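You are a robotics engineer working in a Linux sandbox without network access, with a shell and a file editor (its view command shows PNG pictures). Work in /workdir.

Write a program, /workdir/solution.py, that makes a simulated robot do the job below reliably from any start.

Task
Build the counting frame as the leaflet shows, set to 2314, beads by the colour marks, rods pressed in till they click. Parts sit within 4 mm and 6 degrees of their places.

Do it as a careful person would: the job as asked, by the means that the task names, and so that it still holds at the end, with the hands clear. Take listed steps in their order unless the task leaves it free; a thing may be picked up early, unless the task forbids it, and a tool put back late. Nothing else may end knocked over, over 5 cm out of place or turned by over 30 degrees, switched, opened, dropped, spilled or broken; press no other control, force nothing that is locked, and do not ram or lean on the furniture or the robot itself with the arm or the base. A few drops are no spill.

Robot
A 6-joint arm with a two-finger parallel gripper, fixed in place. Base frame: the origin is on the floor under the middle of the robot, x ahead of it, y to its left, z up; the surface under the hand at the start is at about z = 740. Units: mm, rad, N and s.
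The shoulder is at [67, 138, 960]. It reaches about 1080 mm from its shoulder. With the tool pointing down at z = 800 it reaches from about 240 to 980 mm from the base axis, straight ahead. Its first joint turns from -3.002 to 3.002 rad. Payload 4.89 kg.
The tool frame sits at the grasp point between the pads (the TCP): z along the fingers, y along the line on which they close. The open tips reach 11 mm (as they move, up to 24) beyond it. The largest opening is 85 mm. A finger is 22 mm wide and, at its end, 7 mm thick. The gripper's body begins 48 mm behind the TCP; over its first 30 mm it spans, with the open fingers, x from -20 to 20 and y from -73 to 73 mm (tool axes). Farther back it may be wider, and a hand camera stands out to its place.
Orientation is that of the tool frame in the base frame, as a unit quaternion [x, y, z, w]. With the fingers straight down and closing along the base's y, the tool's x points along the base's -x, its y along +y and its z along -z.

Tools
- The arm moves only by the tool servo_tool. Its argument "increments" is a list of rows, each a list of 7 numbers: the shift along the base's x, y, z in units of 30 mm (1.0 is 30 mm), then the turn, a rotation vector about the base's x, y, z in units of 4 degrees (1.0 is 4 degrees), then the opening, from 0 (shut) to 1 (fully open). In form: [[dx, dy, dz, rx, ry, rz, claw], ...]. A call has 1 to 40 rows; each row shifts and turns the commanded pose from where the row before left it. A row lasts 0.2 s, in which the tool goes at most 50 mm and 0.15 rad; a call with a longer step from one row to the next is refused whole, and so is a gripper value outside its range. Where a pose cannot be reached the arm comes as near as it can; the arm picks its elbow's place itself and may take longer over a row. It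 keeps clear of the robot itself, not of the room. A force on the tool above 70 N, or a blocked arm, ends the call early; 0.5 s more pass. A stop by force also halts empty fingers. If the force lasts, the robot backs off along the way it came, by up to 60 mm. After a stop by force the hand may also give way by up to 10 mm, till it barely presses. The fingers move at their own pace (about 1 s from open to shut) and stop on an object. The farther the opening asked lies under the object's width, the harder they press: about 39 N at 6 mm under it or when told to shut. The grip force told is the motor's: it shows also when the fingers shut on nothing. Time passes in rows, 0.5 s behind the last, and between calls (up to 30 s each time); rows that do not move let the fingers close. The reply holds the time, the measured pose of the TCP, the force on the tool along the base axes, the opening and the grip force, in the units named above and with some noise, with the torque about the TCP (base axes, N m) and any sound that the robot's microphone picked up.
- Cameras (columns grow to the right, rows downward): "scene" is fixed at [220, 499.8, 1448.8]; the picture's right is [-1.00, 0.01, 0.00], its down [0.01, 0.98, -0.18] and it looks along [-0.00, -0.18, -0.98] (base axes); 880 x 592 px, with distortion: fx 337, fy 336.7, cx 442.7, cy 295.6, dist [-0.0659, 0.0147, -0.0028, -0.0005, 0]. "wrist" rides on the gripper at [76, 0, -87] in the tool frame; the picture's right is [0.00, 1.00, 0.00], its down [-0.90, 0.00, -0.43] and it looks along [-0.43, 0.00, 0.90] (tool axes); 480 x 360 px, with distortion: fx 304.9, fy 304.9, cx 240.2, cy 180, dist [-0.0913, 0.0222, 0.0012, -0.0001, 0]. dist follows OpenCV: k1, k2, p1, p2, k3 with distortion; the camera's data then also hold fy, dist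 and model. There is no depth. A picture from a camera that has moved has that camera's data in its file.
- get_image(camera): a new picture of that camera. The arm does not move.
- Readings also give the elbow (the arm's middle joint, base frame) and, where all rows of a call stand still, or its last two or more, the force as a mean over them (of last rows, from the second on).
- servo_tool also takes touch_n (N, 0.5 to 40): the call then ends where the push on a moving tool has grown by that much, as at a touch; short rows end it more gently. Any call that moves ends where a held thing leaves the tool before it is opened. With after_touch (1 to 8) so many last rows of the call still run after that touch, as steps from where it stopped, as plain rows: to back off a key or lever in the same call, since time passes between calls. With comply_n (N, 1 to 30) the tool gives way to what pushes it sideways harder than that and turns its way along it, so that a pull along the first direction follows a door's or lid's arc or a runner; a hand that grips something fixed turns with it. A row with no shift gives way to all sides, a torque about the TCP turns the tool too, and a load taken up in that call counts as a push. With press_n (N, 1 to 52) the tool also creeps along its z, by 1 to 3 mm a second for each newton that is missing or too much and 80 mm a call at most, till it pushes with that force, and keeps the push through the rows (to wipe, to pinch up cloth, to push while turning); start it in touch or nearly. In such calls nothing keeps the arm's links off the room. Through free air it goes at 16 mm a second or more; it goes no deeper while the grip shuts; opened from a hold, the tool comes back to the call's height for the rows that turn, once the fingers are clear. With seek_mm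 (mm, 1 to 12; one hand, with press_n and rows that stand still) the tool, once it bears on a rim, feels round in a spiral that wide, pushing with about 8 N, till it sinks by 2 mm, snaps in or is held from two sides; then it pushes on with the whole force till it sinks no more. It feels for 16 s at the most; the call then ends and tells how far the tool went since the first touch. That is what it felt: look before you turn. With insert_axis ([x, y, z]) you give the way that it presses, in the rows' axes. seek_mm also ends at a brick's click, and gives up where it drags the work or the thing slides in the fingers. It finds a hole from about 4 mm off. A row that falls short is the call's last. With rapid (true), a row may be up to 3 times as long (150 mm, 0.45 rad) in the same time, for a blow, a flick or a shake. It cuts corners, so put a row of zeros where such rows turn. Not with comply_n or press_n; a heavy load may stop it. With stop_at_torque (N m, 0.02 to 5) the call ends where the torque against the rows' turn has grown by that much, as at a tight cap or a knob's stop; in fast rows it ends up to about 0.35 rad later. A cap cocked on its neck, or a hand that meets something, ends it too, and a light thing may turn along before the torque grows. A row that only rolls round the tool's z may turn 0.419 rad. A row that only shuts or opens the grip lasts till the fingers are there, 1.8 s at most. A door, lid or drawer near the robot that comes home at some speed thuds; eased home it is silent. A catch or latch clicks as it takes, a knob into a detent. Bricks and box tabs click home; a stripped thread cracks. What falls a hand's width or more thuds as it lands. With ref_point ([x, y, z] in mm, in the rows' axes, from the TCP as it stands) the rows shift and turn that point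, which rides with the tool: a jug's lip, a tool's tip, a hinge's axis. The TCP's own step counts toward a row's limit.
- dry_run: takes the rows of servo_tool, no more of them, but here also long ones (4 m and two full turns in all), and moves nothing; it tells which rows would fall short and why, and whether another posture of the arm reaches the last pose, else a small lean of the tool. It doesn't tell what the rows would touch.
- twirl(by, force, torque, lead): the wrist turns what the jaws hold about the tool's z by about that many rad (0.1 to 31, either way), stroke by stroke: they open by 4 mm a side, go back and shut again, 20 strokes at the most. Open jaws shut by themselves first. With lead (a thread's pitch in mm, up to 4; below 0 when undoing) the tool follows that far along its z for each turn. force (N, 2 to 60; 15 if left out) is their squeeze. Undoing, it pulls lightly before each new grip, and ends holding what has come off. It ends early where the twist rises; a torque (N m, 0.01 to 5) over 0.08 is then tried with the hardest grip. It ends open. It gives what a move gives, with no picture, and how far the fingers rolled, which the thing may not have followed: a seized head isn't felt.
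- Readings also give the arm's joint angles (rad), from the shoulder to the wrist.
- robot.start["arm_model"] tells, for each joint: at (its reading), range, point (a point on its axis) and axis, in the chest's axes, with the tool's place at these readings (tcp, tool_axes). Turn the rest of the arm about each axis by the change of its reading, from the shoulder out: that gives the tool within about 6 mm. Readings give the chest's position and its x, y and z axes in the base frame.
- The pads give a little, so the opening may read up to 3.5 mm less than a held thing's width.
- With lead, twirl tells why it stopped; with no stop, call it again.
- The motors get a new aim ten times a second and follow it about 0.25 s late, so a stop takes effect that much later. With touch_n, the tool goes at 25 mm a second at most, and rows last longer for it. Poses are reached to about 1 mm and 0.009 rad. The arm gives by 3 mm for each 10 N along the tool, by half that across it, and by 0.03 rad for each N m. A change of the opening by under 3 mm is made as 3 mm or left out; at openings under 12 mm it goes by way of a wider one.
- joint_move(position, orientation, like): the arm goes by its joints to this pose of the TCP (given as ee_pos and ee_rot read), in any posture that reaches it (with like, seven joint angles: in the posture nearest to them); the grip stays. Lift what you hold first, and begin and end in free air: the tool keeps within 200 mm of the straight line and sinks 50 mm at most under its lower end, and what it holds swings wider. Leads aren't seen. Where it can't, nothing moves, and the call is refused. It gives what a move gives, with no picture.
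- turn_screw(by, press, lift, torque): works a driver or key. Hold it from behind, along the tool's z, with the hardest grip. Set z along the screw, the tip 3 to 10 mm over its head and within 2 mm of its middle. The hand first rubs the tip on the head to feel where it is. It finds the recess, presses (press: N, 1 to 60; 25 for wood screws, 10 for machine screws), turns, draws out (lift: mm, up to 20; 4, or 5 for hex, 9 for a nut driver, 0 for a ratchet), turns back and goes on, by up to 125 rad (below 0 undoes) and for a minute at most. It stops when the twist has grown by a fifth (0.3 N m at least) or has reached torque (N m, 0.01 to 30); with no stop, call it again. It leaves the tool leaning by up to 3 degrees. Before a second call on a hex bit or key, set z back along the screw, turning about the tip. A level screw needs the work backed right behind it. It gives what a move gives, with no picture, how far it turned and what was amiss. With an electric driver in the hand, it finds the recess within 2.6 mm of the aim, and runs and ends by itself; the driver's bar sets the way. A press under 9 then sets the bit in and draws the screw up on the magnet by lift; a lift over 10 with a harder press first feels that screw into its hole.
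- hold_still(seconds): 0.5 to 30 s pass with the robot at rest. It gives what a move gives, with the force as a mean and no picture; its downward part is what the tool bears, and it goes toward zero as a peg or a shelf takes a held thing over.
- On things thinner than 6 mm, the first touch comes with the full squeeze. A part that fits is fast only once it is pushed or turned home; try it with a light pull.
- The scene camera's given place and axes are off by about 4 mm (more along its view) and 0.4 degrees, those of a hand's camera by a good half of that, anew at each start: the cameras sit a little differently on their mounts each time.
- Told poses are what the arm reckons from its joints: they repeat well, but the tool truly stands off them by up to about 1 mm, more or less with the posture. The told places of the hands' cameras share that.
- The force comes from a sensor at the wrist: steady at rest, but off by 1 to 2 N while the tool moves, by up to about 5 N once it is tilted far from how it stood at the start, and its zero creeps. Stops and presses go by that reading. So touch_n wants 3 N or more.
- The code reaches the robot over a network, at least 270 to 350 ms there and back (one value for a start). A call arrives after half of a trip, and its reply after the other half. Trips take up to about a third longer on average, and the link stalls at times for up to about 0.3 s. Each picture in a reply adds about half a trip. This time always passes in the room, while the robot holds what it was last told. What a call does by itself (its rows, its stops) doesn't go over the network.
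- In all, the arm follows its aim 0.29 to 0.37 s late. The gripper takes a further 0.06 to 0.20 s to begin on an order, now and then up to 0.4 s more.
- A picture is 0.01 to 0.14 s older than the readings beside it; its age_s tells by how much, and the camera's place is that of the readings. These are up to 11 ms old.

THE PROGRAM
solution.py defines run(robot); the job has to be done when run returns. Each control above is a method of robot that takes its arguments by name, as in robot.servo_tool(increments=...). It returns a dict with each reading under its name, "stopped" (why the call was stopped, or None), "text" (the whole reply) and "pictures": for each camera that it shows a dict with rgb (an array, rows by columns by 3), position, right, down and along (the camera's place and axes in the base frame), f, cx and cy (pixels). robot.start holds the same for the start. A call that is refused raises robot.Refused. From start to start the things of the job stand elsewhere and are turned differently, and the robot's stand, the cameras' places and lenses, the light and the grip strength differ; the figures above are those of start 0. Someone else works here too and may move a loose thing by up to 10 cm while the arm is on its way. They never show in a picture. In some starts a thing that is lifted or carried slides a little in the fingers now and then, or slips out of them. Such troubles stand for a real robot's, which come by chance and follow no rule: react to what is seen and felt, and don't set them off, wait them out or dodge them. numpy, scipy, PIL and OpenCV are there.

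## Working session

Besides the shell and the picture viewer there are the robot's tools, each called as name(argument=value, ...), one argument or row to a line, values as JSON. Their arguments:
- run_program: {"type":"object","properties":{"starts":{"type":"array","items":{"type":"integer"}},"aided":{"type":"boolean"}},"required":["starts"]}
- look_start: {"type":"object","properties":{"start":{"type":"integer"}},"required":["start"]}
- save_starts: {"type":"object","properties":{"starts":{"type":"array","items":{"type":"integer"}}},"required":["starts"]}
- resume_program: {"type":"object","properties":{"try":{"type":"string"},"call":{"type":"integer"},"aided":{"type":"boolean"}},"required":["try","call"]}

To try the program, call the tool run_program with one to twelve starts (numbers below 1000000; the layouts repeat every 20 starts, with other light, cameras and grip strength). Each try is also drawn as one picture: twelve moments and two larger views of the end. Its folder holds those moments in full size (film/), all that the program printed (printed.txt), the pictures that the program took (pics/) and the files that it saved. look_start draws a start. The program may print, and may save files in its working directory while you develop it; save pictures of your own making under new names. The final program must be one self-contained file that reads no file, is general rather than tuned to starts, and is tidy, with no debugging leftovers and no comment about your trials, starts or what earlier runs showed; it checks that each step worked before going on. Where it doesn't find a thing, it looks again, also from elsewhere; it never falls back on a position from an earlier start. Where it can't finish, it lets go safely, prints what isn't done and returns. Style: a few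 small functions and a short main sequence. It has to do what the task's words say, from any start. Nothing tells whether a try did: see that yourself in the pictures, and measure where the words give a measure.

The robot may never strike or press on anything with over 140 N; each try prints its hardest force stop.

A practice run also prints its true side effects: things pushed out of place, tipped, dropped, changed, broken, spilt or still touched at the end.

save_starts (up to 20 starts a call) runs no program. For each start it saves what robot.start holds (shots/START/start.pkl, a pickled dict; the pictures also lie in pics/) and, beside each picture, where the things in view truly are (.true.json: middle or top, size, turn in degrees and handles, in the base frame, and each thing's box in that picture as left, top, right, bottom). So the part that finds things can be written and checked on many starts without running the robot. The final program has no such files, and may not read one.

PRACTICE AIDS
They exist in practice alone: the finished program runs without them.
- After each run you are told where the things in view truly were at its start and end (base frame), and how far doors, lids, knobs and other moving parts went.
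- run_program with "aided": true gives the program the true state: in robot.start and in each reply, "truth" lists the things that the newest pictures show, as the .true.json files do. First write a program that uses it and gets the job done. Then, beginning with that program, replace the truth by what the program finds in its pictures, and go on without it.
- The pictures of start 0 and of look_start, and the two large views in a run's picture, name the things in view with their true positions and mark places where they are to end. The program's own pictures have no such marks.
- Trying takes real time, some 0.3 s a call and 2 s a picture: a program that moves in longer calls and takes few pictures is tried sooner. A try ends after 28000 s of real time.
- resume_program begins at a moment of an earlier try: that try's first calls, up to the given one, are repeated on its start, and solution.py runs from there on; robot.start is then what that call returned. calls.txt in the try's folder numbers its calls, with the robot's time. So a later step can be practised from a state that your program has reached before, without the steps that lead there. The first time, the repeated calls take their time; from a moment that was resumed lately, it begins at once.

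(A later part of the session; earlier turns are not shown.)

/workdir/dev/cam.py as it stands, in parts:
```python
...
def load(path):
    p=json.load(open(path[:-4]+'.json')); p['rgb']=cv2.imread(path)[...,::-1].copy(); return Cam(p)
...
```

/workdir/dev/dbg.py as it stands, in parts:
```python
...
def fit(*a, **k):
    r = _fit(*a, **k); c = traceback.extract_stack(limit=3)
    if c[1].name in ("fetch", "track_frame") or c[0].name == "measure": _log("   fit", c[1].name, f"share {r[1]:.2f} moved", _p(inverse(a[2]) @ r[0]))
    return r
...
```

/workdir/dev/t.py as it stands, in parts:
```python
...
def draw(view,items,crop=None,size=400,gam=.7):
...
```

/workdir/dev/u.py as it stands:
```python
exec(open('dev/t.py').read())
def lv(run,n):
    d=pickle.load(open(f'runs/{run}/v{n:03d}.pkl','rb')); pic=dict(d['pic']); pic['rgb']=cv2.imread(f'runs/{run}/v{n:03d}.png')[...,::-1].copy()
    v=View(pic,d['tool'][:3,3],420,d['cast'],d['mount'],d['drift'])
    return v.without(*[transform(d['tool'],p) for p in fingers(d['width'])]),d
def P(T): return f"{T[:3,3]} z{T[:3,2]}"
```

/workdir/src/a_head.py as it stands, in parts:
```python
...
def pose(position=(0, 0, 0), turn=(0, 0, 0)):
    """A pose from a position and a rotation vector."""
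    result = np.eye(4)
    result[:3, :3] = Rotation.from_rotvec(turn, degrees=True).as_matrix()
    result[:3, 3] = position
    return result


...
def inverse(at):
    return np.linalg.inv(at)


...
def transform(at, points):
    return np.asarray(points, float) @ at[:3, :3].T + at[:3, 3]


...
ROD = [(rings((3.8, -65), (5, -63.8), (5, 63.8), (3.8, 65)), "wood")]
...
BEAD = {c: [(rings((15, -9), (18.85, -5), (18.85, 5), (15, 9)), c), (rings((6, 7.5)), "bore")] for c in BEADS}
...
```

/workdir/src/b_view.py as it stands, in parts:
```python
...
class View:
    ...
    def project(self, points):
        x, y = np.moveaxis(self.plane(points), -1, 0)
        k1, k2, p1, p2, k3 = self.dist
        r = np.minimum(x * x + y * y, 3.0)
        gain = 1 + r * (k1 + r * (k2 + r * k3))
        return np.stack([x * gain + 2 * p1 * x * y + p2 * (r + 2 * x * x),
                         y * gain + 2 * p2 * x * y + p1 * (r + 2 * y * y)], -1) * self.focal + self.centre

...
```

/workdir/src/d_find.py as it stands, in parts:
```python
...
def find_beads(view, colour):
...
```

```bash
cd /workdir; for s in 1 2 3 4 5 6 7 8 9 10 11 12; do echo "== $s: settle $(grep -c 'settle' runs/009_start$s/log.txt) firm $(grep -c 'feel \[.*9\]' runs/009_start$s/log.txt) taps $(grep -c '\] tap' runs/009_start$s/log.txt) $(grep '\] tap' runs/009_start$s/log.txt | awk '{printf "%.1f ", $NF}')"; grep "fit best_fit" runs/009_start$s/log.txt | awk '{printf "%s ", $6}'; echo; grep "fit fetch" runs/009_start$s/log.txt | awk '{printf "%s ", $6}'; echo;  grep "calibrate" runs/009_start$s/log.txt | cut -c1-200; done
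```

```text
== 1: settle 20 firm 6 taps 2 116.4 116.6 
0.57 0.57 0.56 0.37 0.48 0.56 0.51 0.52 0.52 0.30 0.43 0.51 0.53 0.53 0.52 0.39 0.44 0.53 0.56 0.55 0.55 0.30 0.44 0.56 0.94 0.93 0.87 0.87 0.85 0.93 0.98 0.97 0.97 0.99 0.99 
0.84 0.84 0.86 0.86 0.98 0.96 0.91 0.65 0.86 0.98 0.94 0.97 0.97 0.96 1.00 
[14 24] calibrate [] [0.56 1.16 0.34] [-0.23  0.09  0.14] [553.99 412.89 780.66] [ -0.     0.   -45.06] 0.17
== 2: settle 9 firm 3 taps 0 
0.54 0.55 0.54 0.31 0.44 0.53 0.48 0.49 0.35 0.37 0.37 0.47 0.43 0.44 0.30 0.23 0.34 0.43 0.46 0.46 0.44 0.33 0.34 0.46 0.89 0.89 0.90 0.87 0.87 
0.82 0.83 0.86 0.86 0.95 0.94 0.92 0.94 0.97 0.89 0.99 
[14 25] calibrate [] [-1.16  0.32 -0.4 ] [-0.04 -0.08  0.1 ] [588.64 592.2  780.24] [ -0.     0.   -44.88] 0.12
== 3: settle 17 firm 2 taps 2 116.7 116.7 
0.54 0.53 0.44 0.39 0.44 0.53 0.51 0.52 0.50 0.29 0.40 0.51 0.50 0.50 0.50 0.39 0.44 0.50 0.51 0.50 0.39 0.30 0.43 0.51 0.90 0.92 0.99 0.85 0.86 0.97 0.96 0.97 0.97 0.95 0.99 
0.82 0.75 0.84 0.89 0.96 0.94 0.79 0.83 0.89 0.85 1.00 0.93 0.92 0.97 1.00 1.00 
[14 26] calibrate [] [-0.07  0.7   3.73] [-0.03  0.27  0.19] [557.27 554.51 780.44] [ -0.    -0.   -45.23] 0.18
== 4: settle 23 firm 12 taps 3 109.8 117.2 117.1 
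0.51 0.50 0.51 0.31 0.40 0.51 0.53 0.52 0.39 0.31 0.44 0.53 0.50 0.51 0.36 0.37 0.40 0.50 0.54 0.52 0.54 0.30 0.42 0.54 0.93 0.93 0.90 0.90 0.85 0.96 0.97 0.97 0.95 0.97 1.00 
0.82 0.82 0.86 0.86 0.96 0.98 0.82 0.87 0.96 0.99 0.92 0.94 0.99 0.98 1.00 1.00 
[14 26] calibrate [] [ 2.27 -1.31 -4.32] [-0.1   0.2  -0.16] [555.99 485.27 779.75] [ -0.     0.   -45.07] 0.16
== 5: settle 17 firm 1 taps 2 116.5 116.5 
0.58 0.57 0.56 0.33 0.46 0.58 0.55 0.55 0.39 0.34 0.46 0.55 0.50 0.50 0.50 0.29 0.41 0.50 0.52 0.52 0.37 0.29 0.42 0.53 0.89 0.89 0.85 0.85 0.88 0.99 0.97 0.99 0.96 0.96 0.99 
0.83 0.84 0.86 0.88 0.97 0.96 0.82 0.87 0.81 1.00 1.00 0.96 1.00 0.99 1.00 
[14 25] calibrate [] [-1.07  1.77 -1.6 ] [ 0.2   0.06 -0.06] [624.28 483.71 780.13] [ -0.     0.   -44.94] 0.12
== 6: settle 17 firm 2 taps 2 116.9 117.0 
0.58 0.57 0.58 0.39 0.49 0.58 0.54 0.54 0.54 0.34 0.47 0.54 0.51 0.51 0.52 0.40 0.41 0.51 0.56 0.55 0.40 0.32 0.44 0.56 0.92 0.90 0.90 0.89 0.89 0.97 1.00 0.99 1.00 0.98 0.99 
0.79 0.82 0.84 0.89 0.97 0.90 0.82 0.69 0.00 1.00 1.00 0.96 0.95 0.98 0.97 1.00 
[14 24] calibrate [] [ 1.26  2.5  -5.52] [-0.21 -0.07 -0.01] [554.38 485.5  780.99] [ -0.    -0.   -44.88] 0.22
== 7: settle 20 firm 6 taps 2 116.1 116.1 
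0.55 0.55 0.56 0.36 0.47 0.55 0.51 0.50 0.50 0.40 0.42 0.50 0.52 0.51 0.51 0.51 0.45 0.52 0.52 0.51 0.51 0.43 0.43 0.52 0.89 0.90 0.83 0.82 0.75 0.75 0.76 0.78 0.93 0.91 0.96 0.95 0.97 0.99 
0.77 0.81 0.85 0.86 0.96 0.94 0.95 0.83 0.85 0.96 0.94 0.93 0.94 0.96 1.00 1.00 
[14 24] calibrate [] [ 0.47 -0.58 -0.6 ] [-0.1  -0.09  0.02] [589.5  450.35 780.43] [ -0.     0.   -45.19] 0.17
== 8: settle 17 firm 7 taps 2 116.8 116.6 
0.56 0.56 0.56 0.35 0.46 0.56 0.46 0.46 0.47 0.35 0.40 0.46 0.48 0.49 0.50 0.29 0.40 0.48 0.56 0.55 0.55 0.33 0.44 0.55 0.89 0.93 0.87 0.85 0.83 0.98 0.98 0.97 0.96 0.97 0.99 
0.84 0.81 0.86 0.89 0.97 0.93 0.81 0.87 0.00 0.94 0.91 0.94 0.97 1.00 0.96 1.00 
[14 25] calibrate [] [ 0.57 -0.61  1.02] [-0.28  0.03 -0.03] [588.9  519.81 780.67] [ -0.     0.   -44.93] 0.18
== 9: settle 17 firm 4 taps 2 115.8 115.7 
0.54 0.54 0.53 0.33 0.43 0.54 0.49 0.49 0.48 0.34 0.43 0.49 0.50 0.49 0.49 0.36 0.40 0.50 0.56 0.56 0.56 0.34 0.46 0.56 0.93 0.88 0.89 0.83 0.86 0.99 0.99 0.97 1.00 0.99 1.00 
0.84 0.77 0.85 0.85 0.97 0.94 0.92 0.89 0.88 1.00 0.99 0.97 0.97 0.99 1.00 1.00 
[18 30] calibrate [] [-0.26 -0.22 -6.81] [-0.11  0.19  0.02] [624.71 484.18 780.72] [ -0.     0.   -45.13] 0.17
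== 10: settle 23 firm 10 taps 2 115.9 115.9 
0.57 0.58 0.58 0.39 0.47 0.57 0.48 0.47 0.47 0.37 0.49 0.51 0.42 0.30 0.33 0.19 0.30 0.42 0.43 0.44 0.32 0.31 0.33 0.43 0.92 0.93 0.88 0.86 0.83 0.98 0.97 0.95 0.99 0.99 0.98 
0.80 0.78 0.86 0.84 0.98 0.93 0.91 0.92 0.98 0.96 0.94 0.94 0.96 0.94 1.00 1.00 
[14 25] calibrate [] [ 1.56  0.04 -2.59] [-0.19 -0.02 -0.04] [590.13 589.03 780.74] [ -0.    -0.   -45.04] 0.14
== 11: settle 23 firm 9 taps 3 109.7 116.7 116.9 
0.55 0.54 0.54 0.32 0.46 0.55 0.49 0.48 0.49 0.27 0.39 0.48 0.51 0.52 0.52 0.29 0.41 0.51 0.55 0.55 0.41 0.34 0.44 0.55 0.89 0.87 0.87 0.84 0.85 0.95 0.97 0.96 0.97 0.98 0.99 
0.82 0.81 0.86 0.88 0.96 0.97 0.85 0.92 0.99 0.99 0.00 0.98 0.96 1.00 0.95 1.00 
[14 26] calibrate [] [-0.57  0.9  -0.53] [-0.05  0.05  0.13] [483.48 486.01 780.16] [ -0.     0.   -44.82] 0.11
== 12: settle 17 firm 2 taps 2 115.8 116.0 
0.56 0.56 0.55 0.32 0.46 0.56 0.50 0.50 0.50 0.31 0.42 0.50 0.50 0.49 0.34 0.36 0.42 0.50 0.52 0.52 0.52 0.30 0.40 0.52 0.93 0.89 0.88 0.89 0.86 0.95 0.97 0.98 0.98 0.98 0.98 
0.83 0.81 0.88 0.87 0.94 0.93 0.84 0.86 0.94 0.99 0.97 0.97 0.99 1.00 1.00 
[14 25] calibrate [] [-0.05  0.3   1.22] [0.38 0.17 0.  ] [625.17 485.34 780.18] [ -0.     0.   -45.02] 0.17
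```

```bash
cd /workdir; cat > /tmp/a.py <<'EOF'
exec(open('dev/u.py').read())
ims=[]
for n in (233,235,247):
    v,d=lv('009_start2',n)
    b=find_beads(v,'green')[0]; c=v.project(b[:3,3])
    print(n,v.camera[:3,3],P(b))
    ims.append(draw(v,[],(c[0],c[1],32),320)); ims.append(draw(v,[(BEAD['green'],b)],(c[0],c[1],32),320))
    for t in (0,30,60,90,120,150):
        g=pose((b[0,3],b[1,3],759),90*np.array([np.cos(np.radians(t)),np.sin(np.radians(t)),0]))
        a,s=fit(v,BEAD['green'],g,(10,10,8,12,12,0)); print('   ',t,P(a),round(s,2))
cv2.imwrite('/tmp/m.png',np.vstack([np.hstack(ims[0::2]),np.hstack(ims[1::2])]))
import pickle
st=pickle.load(open('shots/0/start.pkl','rb')); print(st['arm_model'])
EOF
python3 /tmp/a.py; ls runs/009_start2 | grep -v '^v'
```

```text
233 [ 673.89  354.2  1056.87] [936.08 260.74 751.95] z[0.33 0.79 0.51]
    0 [931.93 262.28 755.95] z[-0.32 -0.84 -0.43] 0.78
    30 [924.52 266.27 761.18] z[-0.32 -0.87 -0.38] 0.77
    60 [935.96 260.15 751.59] z[0.78 0.63 0.  ] 0.73
    90 [935.27 260.4  752.36] z[ 0.77  0.64 -0.  ] 0.73
    120 [933.62 261.08 754.02] z[ 0.75  0.66 -0.  ] 0.73
    150 [931.61 261.88 755.95] z[ 0.73  0.69 -0.01] 0.67
235 [ 857.24  186.29 1049.45] [931.83 264.02 752.  ] z[0.58 0.49 0.65]
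    0 [931.59 263.84 750.97] z[-0.73 -0.68  0.03] 0.84
    30 [931.63 263.88 750.84] z[-0.73 -0.69  0.03] 0.86
    60 [930.96 263.19 753.14] z[ 0.77  0.64 -0.  ] 0.77
    90 [930.97 263.2  753.12] z[ 0.76  0.65 -0.  ] 0.77
    120 [931.01 263.24 752.96] z[ 0.75  0.66 -0.  ] 0.77
    150 [931.01 263.24 752.98] z[ 0.74  0.67 -0.  ] 0.77
247 [ 854.14  189.19 1049.94] [931.96 264.05 751.78] z[0.57 0.49 0.66]
    0 [930.93 263.14 753.36] z[-0.74 -0.67  0.  ] 0.87
    30 [930.85 263.05 753.65] z[-0.73 -0.68 -0.  ] 0.87
    60 [931.13 263.32 752.67] z[ 0.77  0.64 -0.01] 0.77
    90 [931.13 263.31 752.73] z[ 0.76  0.65 -0.01] 0.77
    120 [931.15 263.35 752.61] z[ 0.75  0.66 -0.01] 0.77
    150 [931.17 263.36 752.54] z[ 0.75  0.67 -0.01] 0.77
{'at': [-0.05131, 0.03718, 0.0, 1.8888, 1.92632, 1.57097, -0.05166], 'range': [[-2.96706, 2.96706], [-1.65806, 1.95477], [0.0, 0.0], [0.03491, 2.86234], [-1.15192, 4.76475], [-2.96706, 2.96706], [-3.05433, 3.05433]], 'point': [[60.0, 0.0, 0.0], [67.1, 137.8, 0.0], [67.1, 137.8, 0.0], [76.1, 6.2, 424.7], [443.2, -12.7, 288.4], [449.7, 114.2, 288.4], [549.6, 109.0, 188.5]], 'axis': [[0.0, 0.0, 1.0], [0.0513, 0.9987, 0.0], [0.0, 0.0, 0.0], [0.0513, 0.9987, 0.0], [-0.0513, -0.9987, 0.0], [-0.9987, 0.0513, -0.0005], [0.0005, -0.0003, -1.0]], 'slides': [False, False, False, False, False, False, False], 'tcp': [549.7, 109.0, 46.4], 'tool_axes': [[-1.0, -0.0004, -0.0005], [-0.0004, 1.0, -0.0003], [0.0005, -0.0003, -1.0]]}
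calls.txt
film
film.png
log.txt
pics
printed.txt
solution.py
```

View /tmp/m.png

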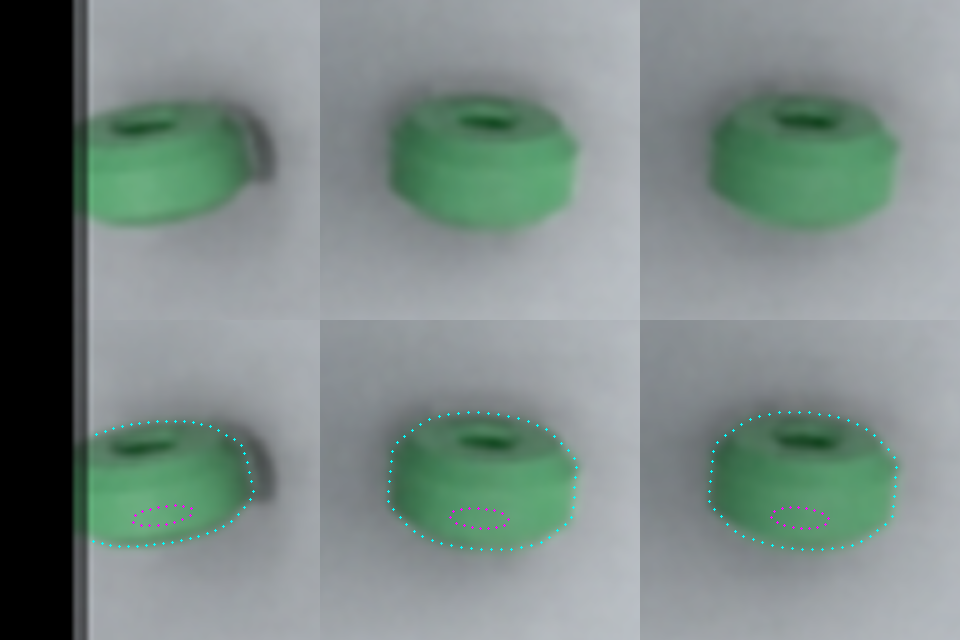

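```bash
cd /workdir; awk -F'[][ ]' '$2>=294 && $2<=312' runs/009_start4/log.txt | cut -c1-230; echo; awk -F'[][ ]' '$2>=349 && $2<=385' runs/009_start10/log.txt | cut -c1-260; echo;  awk -F'[][ ]' '$2>=22 && $2<=130' runs/009_start4/log.txt | grep -v "fit " | cut -c1-200
```

```text
[295 558]    fit track_frame share 0.99 moved [-0.11 -0.5   0.  ] [-0.   0.   0.1]
[295 558] count_stack ['blue'] 2
[295 558] add_bead ['blue', 2] 
[297 562] choose_grasp [] part [690.74 139.14 749.  ] [ 0.  0. 45.] yaw 45 held [ 0.   0.  15.5] [0. 0. 0.] crowd -0.0
[300 565]    fit fetch share 0.99 moved [-0.15  0.34 -0.16] [-1.32  0.54 -0.  ]
[301 569]    servo {'touch_n': 5} [690.6 139.2 768.3] F [0.0, 0.0, 1.2] w 52.5 ["stopped in row 11: the force on the tool changed by as much as was asked; the commanded pose now lies on the row's line, as far along as the tool go
[301 569] feel [5, 5] left 3.8 err [ 0.26 -0.01  3.8 ]
[302 571] fetch ['blue'] RAISED Retry("something is in the fingers' way")
[302 571] add_bead ['blue', 3] RAISED Retry("something is in the fingers' way")
[305 574] choose_grasp [] part [690.54 139.21 749.  ] [0. 0. 0.] yaw 0 held [ 0.   0.  15.5] [0. 0. 0.] crowd -0.0
[308 579]    fit fetch share 0.98 moved [ 0.29 -0.22 -0.72] [-1.23 -0.43  0.  ]
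[309 582]    servo {'touch_n': 5} [690.8 139.2 768. ] F [-0.2, -0.3, 1.3] w 52.5 ["stopped in row 11: the force on the tool changed by as much as was asked; the commanded pose now lies on the row's line, as far along as the tool g
[309 582] feel [5, 5] left 3.5 err [0.33 0.2  3.5 ]
[312 588] fetch ['blue'] 37.5

[349 637] choose_grasp [] part [495.09 494.44 757.72] [  0.17   0.44 -41.86] yaw -42 held [-40.   -0.   16.6] [-0.  0.  0.] crowd -0.0
[352 642]    fit fetch share 1.00 moved [-0.25  0.01  0.23] [-0.   -0.63 -0.21]
[353 646]    servo {'touch_n': 5} [465.7 521.5 774.2] F [0.8, -0.2, -0.5] w 43.8 []
[353 646] feel [5, 5] left 0.6 err [ 0.52  0.05 -0.24]
[355 650] fetch ['bar'] 24.1
[356 652]    servo {} [464.7 521.1 944.9] F [0.6, 0.0, -0.3] w 0.0 ['heard: thud', 'stopped in row 4: the held thing left the tool; the commanded pose is now the measured one']
[356 652] measure ['bar'] RAISED Dropped('the part slipped out of the fingers')
[356 652] set_bar [] RAISED Dropped('the part slipped out of the fingers')
[358 655] choose_grasp [] part [496.14 500.73 757.85] [ -0.62   0.32 124.82] yaw -235 held [-40.    0.   16.6] [-0.  0.  0.] crowd -0.0
[361 661]    fit fetch share 1.00 moved [-0.17 -0.28  0.24] [ 0.   -0.68  0.16]
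[362 665]    servo {'touch_n': 5} [519.4 467.  775.1] F [0.2, 0.3, -0.5] w 43.8 []
[362 665] feel [5, 5] left 1.1 err [-0.02 -0.95  0.49]
[364 668] fetch ['bar'] 24.1
[368 673]    fit best_fit share 0.98 moved [-0.88  0.32  0.29] [-0.02  0.21  0.01]
[368 673]    fit track_frame share 1.00 moved [-0.09 -0.01 -0.  ] [-0.    0.   -0.02]
[368 673] measure ['bar'] True held [-40.81   0.32  17.03] [-0.02  0.21  0.01] frame [590.22 590.22 780.56] [ -0.     0.   -44.93]
[370 677] settle [] err [-0.09  0.02  3.95] 0.04
[371 680]    servo {'touch_n': 4.0} [619.8 561.7 906.3] F [0.7, 0.4, 0.3] w 24.1 ["stopped in row 8: the force on the tool changed by as much as was asked; the commanded pose now lies on the row's line, as far along as the tool got
[371 680] feel [3] left 2.9 err [0.41 0.12 2.85]
[376 692] settle [] err [0.   0.19 4.34] 0.47
[377 696]    servo {'touch_n': 4.0} [535.1 645.3 921. ] F [0.3, 0.2, 0.7] w 0.0 ["stopped in row 17: the force on the tool changed by as much as was asked; the commanded pose now lies on the row's line, as far along as the tool go
[377 696] feel [2] left 4.9 err [ 0.1  -0.01  4.94]
[378 698]    servo {'press_n': 6} [535.2 645.4 921. ] F [-0.5, -0.7, 5.6] w 0.0 []
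[379 699] tap [-78, 6] 115.93532425012836
[384 706] settle [] err [ 0.05 -0.54  0.54] 0.26
[385 710]    servo {'touch_n': 4.0} [645.4 534.7 921.1] F [0.4, -0.2, 0.0] w 0.0 ["stopped in row 15: the force on the tool changed by as much as was asked; the commanded pose now lies on the row's line, as far along as the tool go
[385 710] feel [2] left 5.1 err [-0.05 -0.44  5.04]

[23 44] choose_grasp [] part [416.89 649.32 820.37] [ 0.  0. 45.] yaw 45 held [ 0.  0. 41.] [0. 0. 0.] crowd 0.0
[27 51]    servo {'touch_n': 5} [416.8 648.8 861.9] F [0.6, 0.2, 0.3] w 30.5 []
[27 51] feel [5, 5] left 0.6 err [ 0.03 -0.3   0.49]
[29 55] fetch ['rod'] 9.5
[33 60] measure ['rod'] True held [ 0.42  0.05 41.17] [ 0.01 -0.06 -0.01] frame [554.63 484.09 779.37] [ -0.     0.   -45.11]
[37 66] settle [] err [-0.27  0.04  0.27] 0.06
[38 68]    servo {'touch_n': 4.0} [489.4 550.9 884. ] F [0.0, 0.6, 0.4] w 9.5 ["stopped in row 5: the force on the tool changed by as much as was asked; the commanded pose now lies on the row's line, 
[38 68] feel [3] left 21.5 err [ 0.03  0.64 21.47]
[39 70]    servo {'touch_n': 9} [489.6 551.  884.3] F [-0.1, -0.1, -0.3] w 9.5 ["stopped in row 5: the force on the tool changed by as much as was asked; the commanded pose now lies on the row's line,
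[39 70] feel [9] left 21.8 err [ 0.23  0.74 21.77]
[41 72] settle [] err [ 0.27 -0.12  4.07] 0.53
[42 75]    servo {'touch_n': 4.0} [490.9 551.2 885.1] F [0.0, -0.1, 0.2] w 9.5 ["stopped in row 6: the force on the tool changed by as much as was asked; the commanded pose now lies on the row's line,
[42 75] feel [3] left 22.6 err [ 0.47 -0.12 22.57]
[43 76]    servo {'touch_n': 9} [490.9 551.2 884.8] F [-0.2, 0.2, -0.1] w 9.5 ["stopped in row 5: the force on the tool changed by as much as was asked; the commanded pose now lies on the row's line, 
[43 76] feel [9] left 22.3 err [ 0.47 -0.12 22.27]
[47 81] settle [] err [-0.1  -0.4   0.27] 0.46
[48 83]    servo {'touch_n': 4.0} [488.1 549.1 885.9] F [0.1, -0.1, 0.6] w 9.5 ["stopped in row 4: the force on the tool changed by as much as was asked; the commanded pose now lies on the row's line,
[48 83] feel [3] left 23.4 err [-0.2  -0.1  23.37]
[49 85]    servo {'touch_n': 9} [488.5 549.4 885.8] F [0.4, 0.5, 1.0] w 9.5 ["stopped in row 5: the force on the tool changed by as much as was asked; the commanded pose now lies on the row's line, as
[49 85] feel [9] left 23.3 err [ 0.2   0.2  23.27]
[51 88] settle [] err [-0.11  0.18  3.77] 0.36
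[52 90]    servo {'touch_n': 4.0} [488.2 551.4 885.9] F [0.3, 0.1, 1.0] w 9.5 ["stopped in row 6: the force on the tool changed by as much as was asked; the commanded pose now lies on the row's line, 
[52 90] feel [3] left 23.4 err [-0.11  0.08 23.37]
[53 91]    servo {'touch_n': 9} [488.6 551.7 885.8] F [0.6, 0.0, 1.5] w 9.5 ["stopped in row 5: the force on the tool changed by as much as was asked; the commanded pose now lies on the row's line, as
[53 91] feel [9] left 23.3 err [ 0.29  0.38 23.27]
[55 94] settle [] err [-0.32  0.    3.77] 0.17
[56 96]    servo {'touch_n': 4.0} [490.3 549.2 885.5] F [0.2, 0.3, 1.4] w 9.5 ["stopped in row 6: the force on the tool changed by as much as was asked; the commanded pose now lies on the row's line, 
[56 96] feel [3] left 23.0 err [-0.12  0.   22.97]
[57 98]    servo {'touch_n': 9} [490.6 549.5 885.5] F [0.5, 0.7, 1.4] w 9.5 ["stopped in row 5: the force on the tool changed by as much as was asked; the commanded pose now lies on the row's line, as
[57 98] feel [9] left 23.0 err [ 0.18  0.3  22.97]
[59 100] settle [] err [0.01 0.12 3.87] 0.17
[60 103]    servo {'touch_n': 4.0} [491.7 552.5 871.6] F [-0.2, -0.2, 0.3] w 9.5 ["stopped in row 10: the force on the tool changed by as much as was asked; the commanded pose now lies on the row's li
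[60 103] feel [3] left 9.1 err [0.21 0.12 9.07]
[61 105]    servo {'press_n': 16} [492.1 552.7 871. ] F [-3.0, -3.3, 16.8] w 9.5 []
[69 120] settle [] err [ 0.4   0.02 -0.17] 0.11
[70 123]    servo {'touch_n': 4.0} [489.5 550.3 915.2] F [0.5, -0.2, 1.1] w 0.0 ["stopped in row 13: the force on the tool changed by as much as was asked; the commanded pose now lies on the row's lin
[70 123] feel [2] left 7.4 err [0.5  0.32 7.33]
[71 125]    servo {'press_n': 20} [490.  550.4 913.7] F [-0.7, -0.2, 20.1] w 0.0 ['heard: snap']
[72 127] tap [20] 109.83145354768874
[72 127] set_rod ['red'] 
[75 132] choose_grasp [] part [379.42 685.19 820.42] [ 0.  0. 45.] yaw 45 held [ 0.  0. 41.] [0. 0. 0.] crowd -0.0
[79 139]    servo {'touch_n': 5} [379.9 686.7 861.6] F [0.3, 0.1, 0.5] w 30.0 []
[79 139] feel [5, 5] left 1.0 err [0.03 1.01 0.15]
[81 142] fetch ['rod'] 9.5
[85 149] measure ['rod'] True held [ 0.65  0.16 41.09] [ 0.03 -0.26 -0.01] frame [554.6  484.12 779.34] [ -0.     0.   -45.09]
[87 152] settle [] err [-0.03 -0.04  3.27] 0.14
[88 156]    servo {'touch_n': 4.0} [533.1 506.4 866.8] F [0.1, 0.0, 1.0] w 9.5 ["stopped in row 11: the force on the tool changed by as much as was asked; the commanded pose now lies on the row's line
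[88 156] feel [3] left 4.4 err [-0.33 -0.14  4.37]
[89 158]    servo {'press_n': 16} [533.5 506.9 865.5] F [-3.0, -2.1, 17.2] w 9.5 ['heard: snap']
[91 162] set_rod ['yellow'] 
[94 165] choose_grasp [] part [453.32 685.64 820.36] [ 0.  0. 45.] yaw 45 held [ 0.  0. 41.] [0. 0. 0.] crowd -0.0
[98 172]    servo {'touch_n': 5} [453.6 685.8 861. ] F [-0.1, 0.0, 0.4] w 30.5 []
[98 172] feel [5, 5] left 0.5 err [ 0.37  0.23 -0.29]
[100 176] fetch ['rod'] 9.5
[104 182] measure ['rod'] True held [ 0.52  0.09 40.63] [-0.11  0.22 -0.01] frame [554.82 484.38 779.35] [ -0.     0.   -45.09]
[108 188] settle [] err [-0.46  0.43 -0.38] 0.25
[109 190]    servo {'touch_n': 4.0} [576.6 462.7 883.3] F [0.3, 0.1, 0.0] w 9.5 ["stopped in row 5: the force on the tool changed by as much as was asked; the commanded pose now lies on the row's line
[109 190] feel [3] left 21.3 err [-0.36  0.03 21.32]
[110 194]    servo {'touch_n': 9} [576.9 462.8 866. ] F [-0.3, -0.5, 6.5] w 9.5 []
[110 194] feel [9] left 4.0 err [-0.06  0.13  4.02]
[111 196]    servo {'press_n': 16} [577.1 462.9 865. ] F [-2.6, -2.1, 17.1] w 9.5 ['heard: snap']
[113 200] set_rod ['green'] 
[116 204] choose_grasp [] part [416.35 722.21 820.01] [ 0.  0. 45.] yaw 45 held [ 0.  0. 41.] [0. 0. 0.] crowd -0.0
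[120 211]    servo {'touch_n': 5} [416.5 723.3 860.3] F [-0.2, -0.3, 0.4] w 30.5 []
[120 211] feel [5, 5] left 1.0 err [ 0.07  0.73 -0.71]
[122 215] fetch ['rod'] 9.5
[126 222] measure ['rod'] True held [ 0.27  0.28 40.57] [-0.06  0.04 -0.01] frame [555.02 484.59 779.37] [ -0.     0.   -45.08]
[128 225] settle [] err [-0.13 -0.24  4.06] 0.30
[129 227]    servo {'touch_n': 4.0} [621.3 418.6 882.9] F [-0.1, -0.3, 0.2] w 9.5 ["stopped in row 7: the force on the tool changed by as much as was asked; the commanded pose now lies on the row's li
[129 227] feel [3] left 21.0 err [ 0.27 -0.14 20.96]
[130 231]    servo {'touch_n': 9} [621.  418.9 865.4] F [-0.3, -0.2, 6.4] w 9.5 []
[130 231] feel [9] left 3.5 err [-0.03  0.16  3.46]
```

```bash
cd /workdir; cat > dev/low.py <<'EOF'
import sys,re,glob
for d in sys.argv[1:]:
    out=[];cur=[];on=False
    for l in open(d+'/log.txt'):
        if '] measure' in l: cur=[];on=True
        m=re.search(r'\] feel \[(\d*)\] left ([\d.]+)',l)
        if m and on: cur.append(m.group(2)+('!' if m.group(1) not in('2','3') else ''))
        if 'heard: snap' in l: cur.append('snap')
        m=re.search(r"\] (set_rod|add_bead|set_bar) \[(.*?)\]",l)
        if m:
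            if len(cur)>1 or m.group(1)!='add_bead': out.append(m.group(1)[4:]+':'+' '.join(cur))
            cur=[];on=False
    print(d[5:],' | '.join(out))
EOF
python3 dev/low.py runs/009_start*
```

```text
009_start1 rod:21.1 4.0! snap | rod:22.9 22.5! 23.5 23.3! 24.1 24.1! 23.1 5.1! snap | rod:4.3 snap | rod:5.1 snap | bar:2.9 5.5 5.6
009_start10 rod:4.0 snap | rod:19.7 20.0! 19.7 19.7! 19.5 19.5! 19.6 19.6! 19.9 19.9! 20.0 20.0! 4.1 snap | rod:4.2 snap | rod:4.2 snap | bar: | bar:2.9 4.9 5.1
009_start11 rod:23.5 23.2! 23.4 23.3! 23.9 23.8! 22.9 22.8! 23.9 23.9! 10.2 7.1 snap | rod:5.3 snap | rod:4.2 snap | rod:22.2 4.4! snap | bar:2.2 5.7 6.1
009_start12 rod:4.7 snap | rod:4.7 snap | rod:4.2 snap | rod:22.3 5.0! snap | bar:2.1 4.9 5.0
009_start2 rod:4.2 snap | rod:4.2 snap | rod:3.9 snap | rod:3.5 snap
009_start3 rod:4.3 snap | rod:5.0 snap | rod:4.2 snap | rod:21.6 4.4! snap | bar:2.4 5.7 5.7
009_start4 rod:21.5 21.8! 22.6 22.3! 23.4 23.3! 23.4 23.3! 23.0 23.0! 9.1 7.4 snap | rod:4.4 snap | rod:21.3 4.0! snap | rod:21.0 3.5! snap | bar:2.4 6.2 6.1
009_start5 rod:21.4 4.2! snap | rod:4.5 snap | rod:4.8 snap | rod:4.8 snap | bar:2.2 5.6 5.5
009_start6 rod:4.5 snap | rod:4.3 snap | rod:3.7 snap | rod:3.6 snap | bar:2.2 5.9 6.0
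009_start7 rod:20.9 20.8! 21.4 21.2! 22.4 22.4! 21.4 3.8! snap | rod:20.9 3.6! snap | rod:3.4 snap | rod:4.0 snap | bar:2.4 5.2 5.2
009_start8 rod:4.8 snap | rod:3.6 snap | rod:21.4 3.8! snap | rod:22.2 4.7! snap | bar:2.8 5.8 5.6
009_start9 rod:3.8 snap | rod:4.4 snap | rod:4.3 snap | rod:4.1 snap | bar:2.8 5.0 4.9
```

```bash
cd /workdir; for x in "10 2" "11 1" "1 2" "4 1" "7 1" "9 1"; do set -- $x; echo "== $x"; grep -E "measure \['rod|choose_grasp" runs/009_start$1/log.txt | sed -n "$((2*$2-1)),$((2*$2))p" | cut -c1-220; done; grep -E "measure \['rod" runs/009_start*/log.txt | cut -c6-125
```

```text
== 10 2
[44 77] choose_grasp [] part [416.88 792.65 822.08] [ 0.  0. 45.] yaw 45 held [ 0.  0. 41.] [0. 0. 0.] crowd -0.0
[54 94] measure ['rod'] True held [ 2.96  0.33 44.77] [-0.25  4.12  0.02] frame [590.56 590.28 780.48] [ -0.    -0.   -45.02]
== 11 1
[23 44] choose_grasp [] part [347.08 650.38 820.99] [ 0.  0. 45.] yaw 45 held [ 0.  0. 41.] [0. 0. 0.] crowd -0.0
[33 61] measure ['rod'] True held [ 0.48 -0.11 40.7 ] [ 0.   -0.15  0.01] frame [484.61 484.99 779.67] [ -0.     0.   -44.84]
== 1 2
[43 76] choose_grasp [] part [381.74 616.45 822.44] [ 0.  0. 45.] yaw 45 held [ 0.  0. 41.] [0. 0. 0.] crowd -0.0
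[53 92] measure ['rod'] True held [-0.36  0.01 40.83] [ 0.04 -0.39 -0.01] frame [555.05 413.83 780.22] [ -0.     0.   -45.09]
== 4 1
[23 44] choose_grasp [] part [416.89 649.32 820.37] [ 0.  0. 45.] yaw 45 held [ 0.  0. 41.] [0. 0. 0.] crowd 0.0
[33 60] measure ['rod'] True held [ 0.42  0.05 41.17] [ 0.01 -0.06 -0.01] frame [554.63 484.09 779.37] [ -0.     0.   -45.11]
== 7 1
[23 42] choose_grasp [] part [453.02 614.48 821.6 ] [ 0.  0. 45.] yaw 45 held [ 0.  0. 41.] [0. 0. 0.] crowd -0.0
[33 58] measure ['rod'] True held [ 0.42  0.17 41.66] [0.05 0.   0.01] frame [589.93 448.56 779.99] [ -0.     0.   -45.19]
== 9 1
[27 48] choose_grasp [] part [489.32 651.37 821.31] [ 0.  0. 45.] yaw 45 held [ 0.  0. 41.] [0. 0. 0.] crowd -0.0
[37 66] measure ['rod'] True held [ 0.77  0.04 40.86] [ 0.06 -0.11  0.01] frame [625.63 484.95 780.18] [ -0.     0.   -45.16]
009_start1/log.txt:[33 57] measure ['rod'] True held [ 0.53  0.14 40.74] [ 0.    0.1  -0.01] frame [554.88 413.62 780.22
009_start1/log.txt:[53 92] measure ['rod'] True held [-0.36  0.01 40.83] [ 0.04 -0.39 -0.01] frame [555.05 413.83 780.22
009_start1/log.txt:[87 147] measure ['rod'] True held [ 0.34 -0.02 41.1 ] [-0.26 -0.16 -0.01] frame [555.07 413.9  780.2
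009_start1/log.txt:[108 183] measure ['rod'] True held [-0.76  0.15 39.78] [ 0.02 -0.13 -0.01] frame [555.04 414.13 780.
009_start10/log.txt:[33 59] measure ['rod'] True held [ 1.48  0.04 42.04] [ 0.09 -0.33 -0.01] frame [590.35 590.22 780.4
009_start10/log.txt:[54 94] measure ['rod'] True held [ 2.96  0.33 44.77] [-0.25  4.12  0.02] frame [590.56 590.28 780.4
009_start10/log.txt:[109 179] measure ['rod'] True held [ 1.36 -0.36 40.54] [ 0.1   2.57 -0.01] frame [590.36 590.09 780
009_start10/log.txt:[130 214] measure ['rod'] True held [ 4.14 -0.03 40.96] [ 0.07  5.79 -0.  ] frame [590.22 590.22 780
009_start11/log.txt:[33 61] measure ['rod'] True held [ 0.48 -0.11 40.7 ] [ 0.   -0.15  0.01] frame [484.61 484.99 779.6
009_start11/log.txt:[85 148] measure ['rod'] True held [-0.01 -0.04 39.71] [-0.09 -0.45  0.01] frame [484.22 484.98 779.
009_start11/log.txt:[104 181] measure ['rod'] True held [ 0.28  0.19 40.16] [ 0.   -0.11  0.01] frame [484.07 484.95 779
009_start11/log.txt:[125 217] measure ['rod'] True held [ 0.23  0.02 40.82] [ 0.07 -0.1   0.01] frame [484.22 485.15 779
009_start12/log.txt:[33 58] measure ['rod'] True held [ 0.36 -0.49 40.66] [-0.02 -0.11  0.02] frame [626.37 484.29 779.7
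009_start12/log.txt:[54 92] measure ['rod'] True held [ 0.27 -0.18 40.81] [0.07 0.01 0.01] frame [626.25 484.33 779.69] 
009_start12/log.txt:[74 124] measure ['rod'] True held [ 0.37  0.11 40.66] [0.07 0.26 0.01] frame [626.33 484.74 779.72]
009_start12/log.txt:[93 158] measure ['rod'] True held [-0.36 -0.28 40.84] [ 0.09 -0.23  0.  ] frame [626.59 484.88 779.
009_start2/log.txt:[33 60] measure ['rod'] True held [ 0.68  0.24 40.55] [-0.    0.26  0.01] frame [589.97 591.45 779.69
009_start2/log.txt:[54 95] measure ['rod'] True held [ 0.54 -0.05 41.71] [ 0.01 -0.11  0.01] frame [590.11 591.   779.68
009_start2/log.txt:[73 129] measure ['rod'] True held [ 1.66 -0.01 40.17] [-0.05  2.67  0.01] frame [590.14 591.26 779.7
009_start2/log.txt:[94 166] measure ['rod'] True held [ 4.1   0.38 41.2 ] [-0.02  6.44  0.  ] frame [590.04 591.21 779.7
009_start3/log.txt:[33 61] measure ['rod'] True held [-0.06  0.38 40.89] [ 0.09 -0.42  0.01] frame [555.51 554.83 779.97
009_start3/log.txt:[54 96] measure ['rod'] True held [ 0.84 -0.5  41.47] [ 0.18 -0.76  0.02] frame [555.99 554.81 779.98
009_start3/log.txt:[73 130] measure ['rod'] True held [-0.13  0.03 40.59] [0.12 0.43 0.01] frame [555.88 555.11 780.01] 
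009_start3/log.txt:[92 165] measure ['rod'] True held [-0.1  -0.18 41.23] [ 0.19 -0.19  0.01] frame [555.98 555.16 780.0
009_start4/log.txt:[33 60] measure ['rod'] True held [ 0.42  0.05 41.17] [ 0.01 -0.06 -0.01] frame [554.63 484.09 779.37
009_start4/log.txt:[85 149] measure ['rod'] True held [ 0.65  0.16 41.09] [ 0.03 -0.26 -0.01] frame [554.6  484.12 779.3
009_start4/log.txt:[104 182] measure ['rod'] True held [ 0.52  0.09 40.63] [-0.11  0.22 -0.01] frame [554.82 484.38 779.
009_start4/log.txt:[126 222] measure ['rod'] True held [ 0.27  0.28 40.57] [-0.06  0.04 -0.01] frame [555.02 484.59 779.
009_start5/log.txt:[33 60] measure ['rod'] True held [ 0.18 -0.   39.79] [-0.01 -0.    0.01] frame [625.75 484.56 779.58
009_start5/log.txt:[55 97] measure ['rod'] True held [ 0.22 -0.43 40.88] [-0.06  0.1   0.01] frame [625.83 484.36 779.57
009_start5/log.txt:[75 131] measure ['rod'] True held [-0.15  0.01 41.  ] [ 0.06 -0.24  0.  ] frame [625.56 484.74 779.6
009_start5/log.txt:[95 166] measure ['rod'] True held [ 0.1  -0.23 40.51] [ 0.09 -0.18  0.01] frame [625.62 484.52 779.6
009_start6/log.txt:[33 57] measure ['rod'] True held [ 1.13 -0.17 40.61] [-0.1  -0.36 -0.01] frame [555.58 484.65 780.55
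009_start6/log.txt:[54 92] measure ['rod'] True held [ 1.02 -0.3  40.32] [-0.09  0.16 -0.01] frame [555.31 484.48 780.54
009_start6/log.txt:[75 128] measure ['rod'] True held [ 0.88 -0.29 40.58] [-0.09  0.12 -0.01] frame [555.23 484.49 780.5
009_start6/log.txt:[96 165] measure ['rod'] True held [ 0.29 -0.25 39.89] [-0.09 -0.01 -0.01] frame [555.14 484.47 780.5
009_start7/log.txt:[33 58] measure ['rod'] True held [ 0.42  0.17 41.66] [0.05 0.   0.01] frame [589.93 448.56 779.99] [
009_start7/log.txt:[70 116] measure ['rod'] True held [-0.23  0.62 39.89] [0.08 0.09 0.01] frame [589.28 449.41 779.98] 
009_start7/log.txt:[92 154] measure ['rod'] True held [ 0.54  0.71 40.53] [0.05 0.55 0.01] frame [589.18 449.8  779.99] 
009_start7/log.txt:[111 188] measure ['rod'] True held [ 0.02  0.64 41.08] [ 0.12 -0.1   0.01] frame [589.37 449.82 780.
009_start8/log.txt:[33 59] measure ['rod'] True held [ 0.09 -0.47 40.12] [ 0.02 -0.26 -0.01] frame [590.45 519.68 780.09
009_start8/log.txt:[54 93] measure ['rod'] True held [ 0.82 -0.22 41.68] [-0.   -0.02 -0.01] frame [590.33 519.81 780.08
009_start8/log.txt:[74 127] measure ['rod'] True held [ 0.05 -0.32 40.73] [ 0.01 -0.09 -0.01] frame [590.26 519.68 780.0
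009_start8/log.txt:[95 165] measure ['rod'] True held [-0.    0.1  39.75] [-0.05 -0.07 -0.01] frame [590.24 519.74 780.1
009_start9/log.txt:[37 66] measure ['rod'] True held [ 0.77  0.04 40.86] [ 0.06 -0.11  0.01] frame [625.63 484.95 780.18
009_start9/log.txt:[57 99] measure ['rod'] True held [ 1.65 -0.33 42.25] [ 0.12 -0.    0.01] frame [626.17 485.14 780.17
009_start9/log.txt:[76 133] measure ['rod'] True held [ 0.3 -0.1 40.3] [-0.1  -0.05  0.01] frame [626.13 485.29 780.18] 
009_start9/log.txt:[95 167] measure ['rod'] True held [ 0.11  0.23 40.09] [0.05 0.1  0.01] frame [626.3  485.5  780.21] 
```

```bash
cd /workdir; cat > /tmp/a.py <<'EOF'
exec(open('dev/u.py').read())
ims=[]
for run,n in (('009_start10',54),('009_start11',33),('009_start1',53),('009_start4',33),('009_start7',33),('009_start9',37)):
    v,d=lv(run,n)
    shape=[(transform(d['held'],p),nm) for p,nm in ROD]
    t,s=fit(v,shape,d['tool'],(2,.5,4,.7,5,.5))
    tip=transform(t@d['held'],(0,0,-65)); c=v.project(tip)
    print(run,s,transform(inverse(d['tool']),tip),c)
    ims.append(draw(v,[(shape,t)],(c[0],c[1]+25,50),400))
cv2.imwrite('/tmp/m.png',np.vstack([np.hstack(ims[:3]),np.hstack(ims[3:])]))
EOF
python3 /tmp/a.py
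```

```text
009_start10 0.47863247863247865 [  7.64   0.61 109.6 ] [238.28 146.11]
009_start11 0.5533980582524272 [  0.31  -0.11 105.7 ] [240.45 157.01]
009_start1 0.5132743362831859 [ -0.81  -0.04 105.82] [239.07 156.82]
009_start4 0.514018691588785 [  0.36   0.04 106.17] [236.04 160.15]
009_start7 0.5517241379310345 [  0.42   0.11 106.66] [240.18 158.26]
009_start9 0.54 [  0.64  -0.03 105.86] [239.55 158.42]
```

View /tmp/m.png

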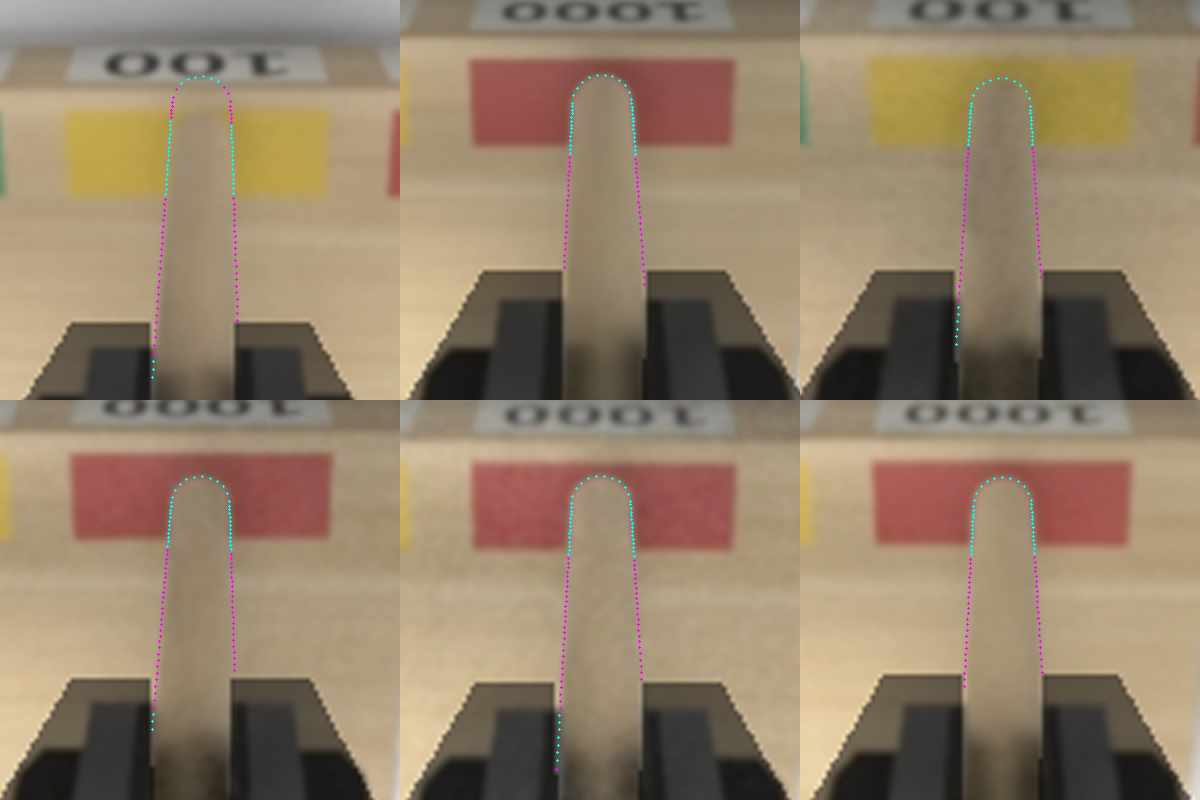

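```bash
cd /workdir; sed -n 33,40p runs/009_start4/calls.txt | cut -c1-300; for s in 11 7 1; do echo == $s; awk -F'[][ ]' '$2>=33 && $2<=75' runs/009_start$s/log.txt | grep -E "settle|feel|press_n|measure" | cut -c1-140 | head -24; done
```

```text
33 60.7 s get_image
34 62.7 s servo_tool
35 63.9 s servo_tool
36 65.1 s servo_tool
37 66.4 s servo_tool
38 68.2 s servo_tool
39 70.1 s servo_tool
40 71.3 s servo_tool
== 11
[33 61] measure ['rod'] True held [ 0.48 -0.11 40.7 ] [ 0.   -0.15  0.01] frame [484.61 484.99 779.67] [ -0.     0.   -44.84]
[35 64] settle [] err [ 0.21 -0.05  4.03] 0.30
[36 66] feel [3] left 23.5 err [ 0.11  0.25 23.53]
[37 68] feel [9] left 23.2 err [ 0.01  0.25 23.23]
[41 73] settle [] err [-0.15 -0.32 -0.07] 0.55
[42 75] feel [3] left 23.4 err [-0.15 -0.42 23.43]
[43 76] feel [9] left 23.3 err [-0.05 -0.32 23.33]
[47 81] settle [] err [-0.24 -0.39  0.73] 0.44
[48 83] feel [3] left 23.9 err [-0.54 -0.39 23.93]
[49 85] feel [9] left 23.8 err [-0.54 -0.09 23.83]
[51 87] settle [] err [-0.13 -0.01  3.83] 0.48
[52 89] feel [3] left 22.9 err [ 0.27  0.19 22.93]
[53 91] feel [9] left 22.8 err [ 0.77  0.39 22.73]
[55 94] settle [] err [0.14 0.   3.63] 0.21
[56 96] feel [3] left 23.9 err [ 0.24  0.   23.93]
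[57 97] feel [9] left 23.9 err [ 0.34  0.2  23.93]
[59 100] settle [] err [0.19 0.12 3.83] 0.31
[60 103] feel [3] left 10.2 err [-0.41  0.02 10.23]
[61 105]    servo {'press_n': 16} [421.3 553.2 871.6] F [-2.7, -2.9, 15.8] w 9.6 []
[69 119] settle [] err [ 0.14 -0.77  0.33] 0.36
[70 123] feel [2] left 7.1 err [0.34 0.43 7.03]
[71 125]    servo {'press_n': 20} [419.1 551.9 913.9] F [-1.9, -1.5, 20.4] w 0.0 ['heard: snap']
== 7
[33 58] measure ['rod'] True held [ 0.42  0.17 41.66] [0.05 0.   0.01] frame [589.93 448.56 779.99] [ -0.     0.   -45.19]
[35 61] settle [] err [ 0.07 -0.09  4.56] 0.22
[36 63] feel [3] left 20.9 err [ 0.27  0.01 20.86]
[37 65] feel [9] left 20.8 err [ 0.27  0.01 20.76]
[41 70] settle [] err [-0.79  0.05 -0.54] 0.15
[42 71] feel [3] left 21.4 err [-0.69 -0.65 21.36]
[43 73] feel [9] left 21.2 err [-0.69 -0.65 21.16]
[47 78] settle [] err [-0.57  0.07  0.46] 0.36
[48 80] feel [3] left 22.4 err [ 0.23 -0.13 22.36]
[49 81] feel [9] left 22.4 err [ 0.33  0.07 22.36]
[52 85] settle [] err [-0.27  0.04  2.56] 0.15
[53 87] feel [3] left 21.4 err [ 0.43  0.54 21.36]
[54 91] feel [9] left 3.8 err [0.33 0.74 3.76]
[55 93]    servo {'press_n': 16} [524.4 516.1 866.3] F [-0.7, -4.3, 17.2] w 9.6 ['heard: snap']
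[64 107] feel [5, 5] left 1.7 err [-0.14 -0.37 -1.67]
[70 116] measure ['rod'] True held [-0.23  0.62 39.89] [0.08 0.09 0.01] frame [589.28 449.41 779.98] [ -0.     0.   -45.21]
[74 122] settle [] err [-0.1  -0.52 -0.07] 0.46
[75 124] feel [3] left 20.9 err [-0.3  -0.02 20.93]
== 1
[33 57] measure ['rod'] True held [ 0.53  0.14 40.74] [ 0.    0.1  -0.01] frame [554.88 413.62 780.22] [ -0.     0.   -45.11]
[35 60] settle [] err [ 0.02 -0.04  4.34] 0.39
[36 63] feel [3] left 21.1 err [-0.78 -0.24 21.04]
[37 66] feel [9] left 4.0 err [1.02 0.06 3.84]
[38 69]    servo {'press_n': 16} [491.1 480.7 865.5] F [-4.7, 0.5, 12.8] w 9.7 ['heard: snap']
[47 82] feel [5, 5] left 0.5 err [-0.19 -0.44 -0.27]
[53 92] measure ['rod'] True held [-0.36  0.01 40.83] [ 0.04 -0.39 -0.01] frame [555.05 413.83 780.22] [ -0.     0.   -45.09]
[55 95] settle [] err [0.27 0.2  3.95] 0.24
[56 97] feel [3] left 22.9 err [ 0.47  0.   22.85]
[57 99] feel [9] left 22.5 err [ 0.47 -0.1  22.45]
[59 101] settle [] err [ 0.21 -0.26  4.85] 0.24
[60 103] feel [3] left 23.5 err [ 0.21 -0.06 23.45]
[61 105] feel [9] left 23.3 err [ 0.21 -0.06 23.25]
[65 109] settle [] err [-0.57  0.46  0.15] 0.24
[66 111] feel [3] left 24.1 err [-0.07  0.56 24.05]
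[67 113] feel [9] left 24.1 err [ 0.03  0.66 24.05]
[69 115] settle [] err [-0.17  0.14  4.55] 0.24
[70 117] feel [3] left 23.1 err [ 0.33  0.04 23.05]
[71 122] feel [9] left 5.1 err [ 0.73 -0.36  5.05]
[72 124]    servo {'press_n': 16} [532.9 436.6 867. ] F [-1.0, -3.3, 15.5] w 9.7 ['heard: snap']
```

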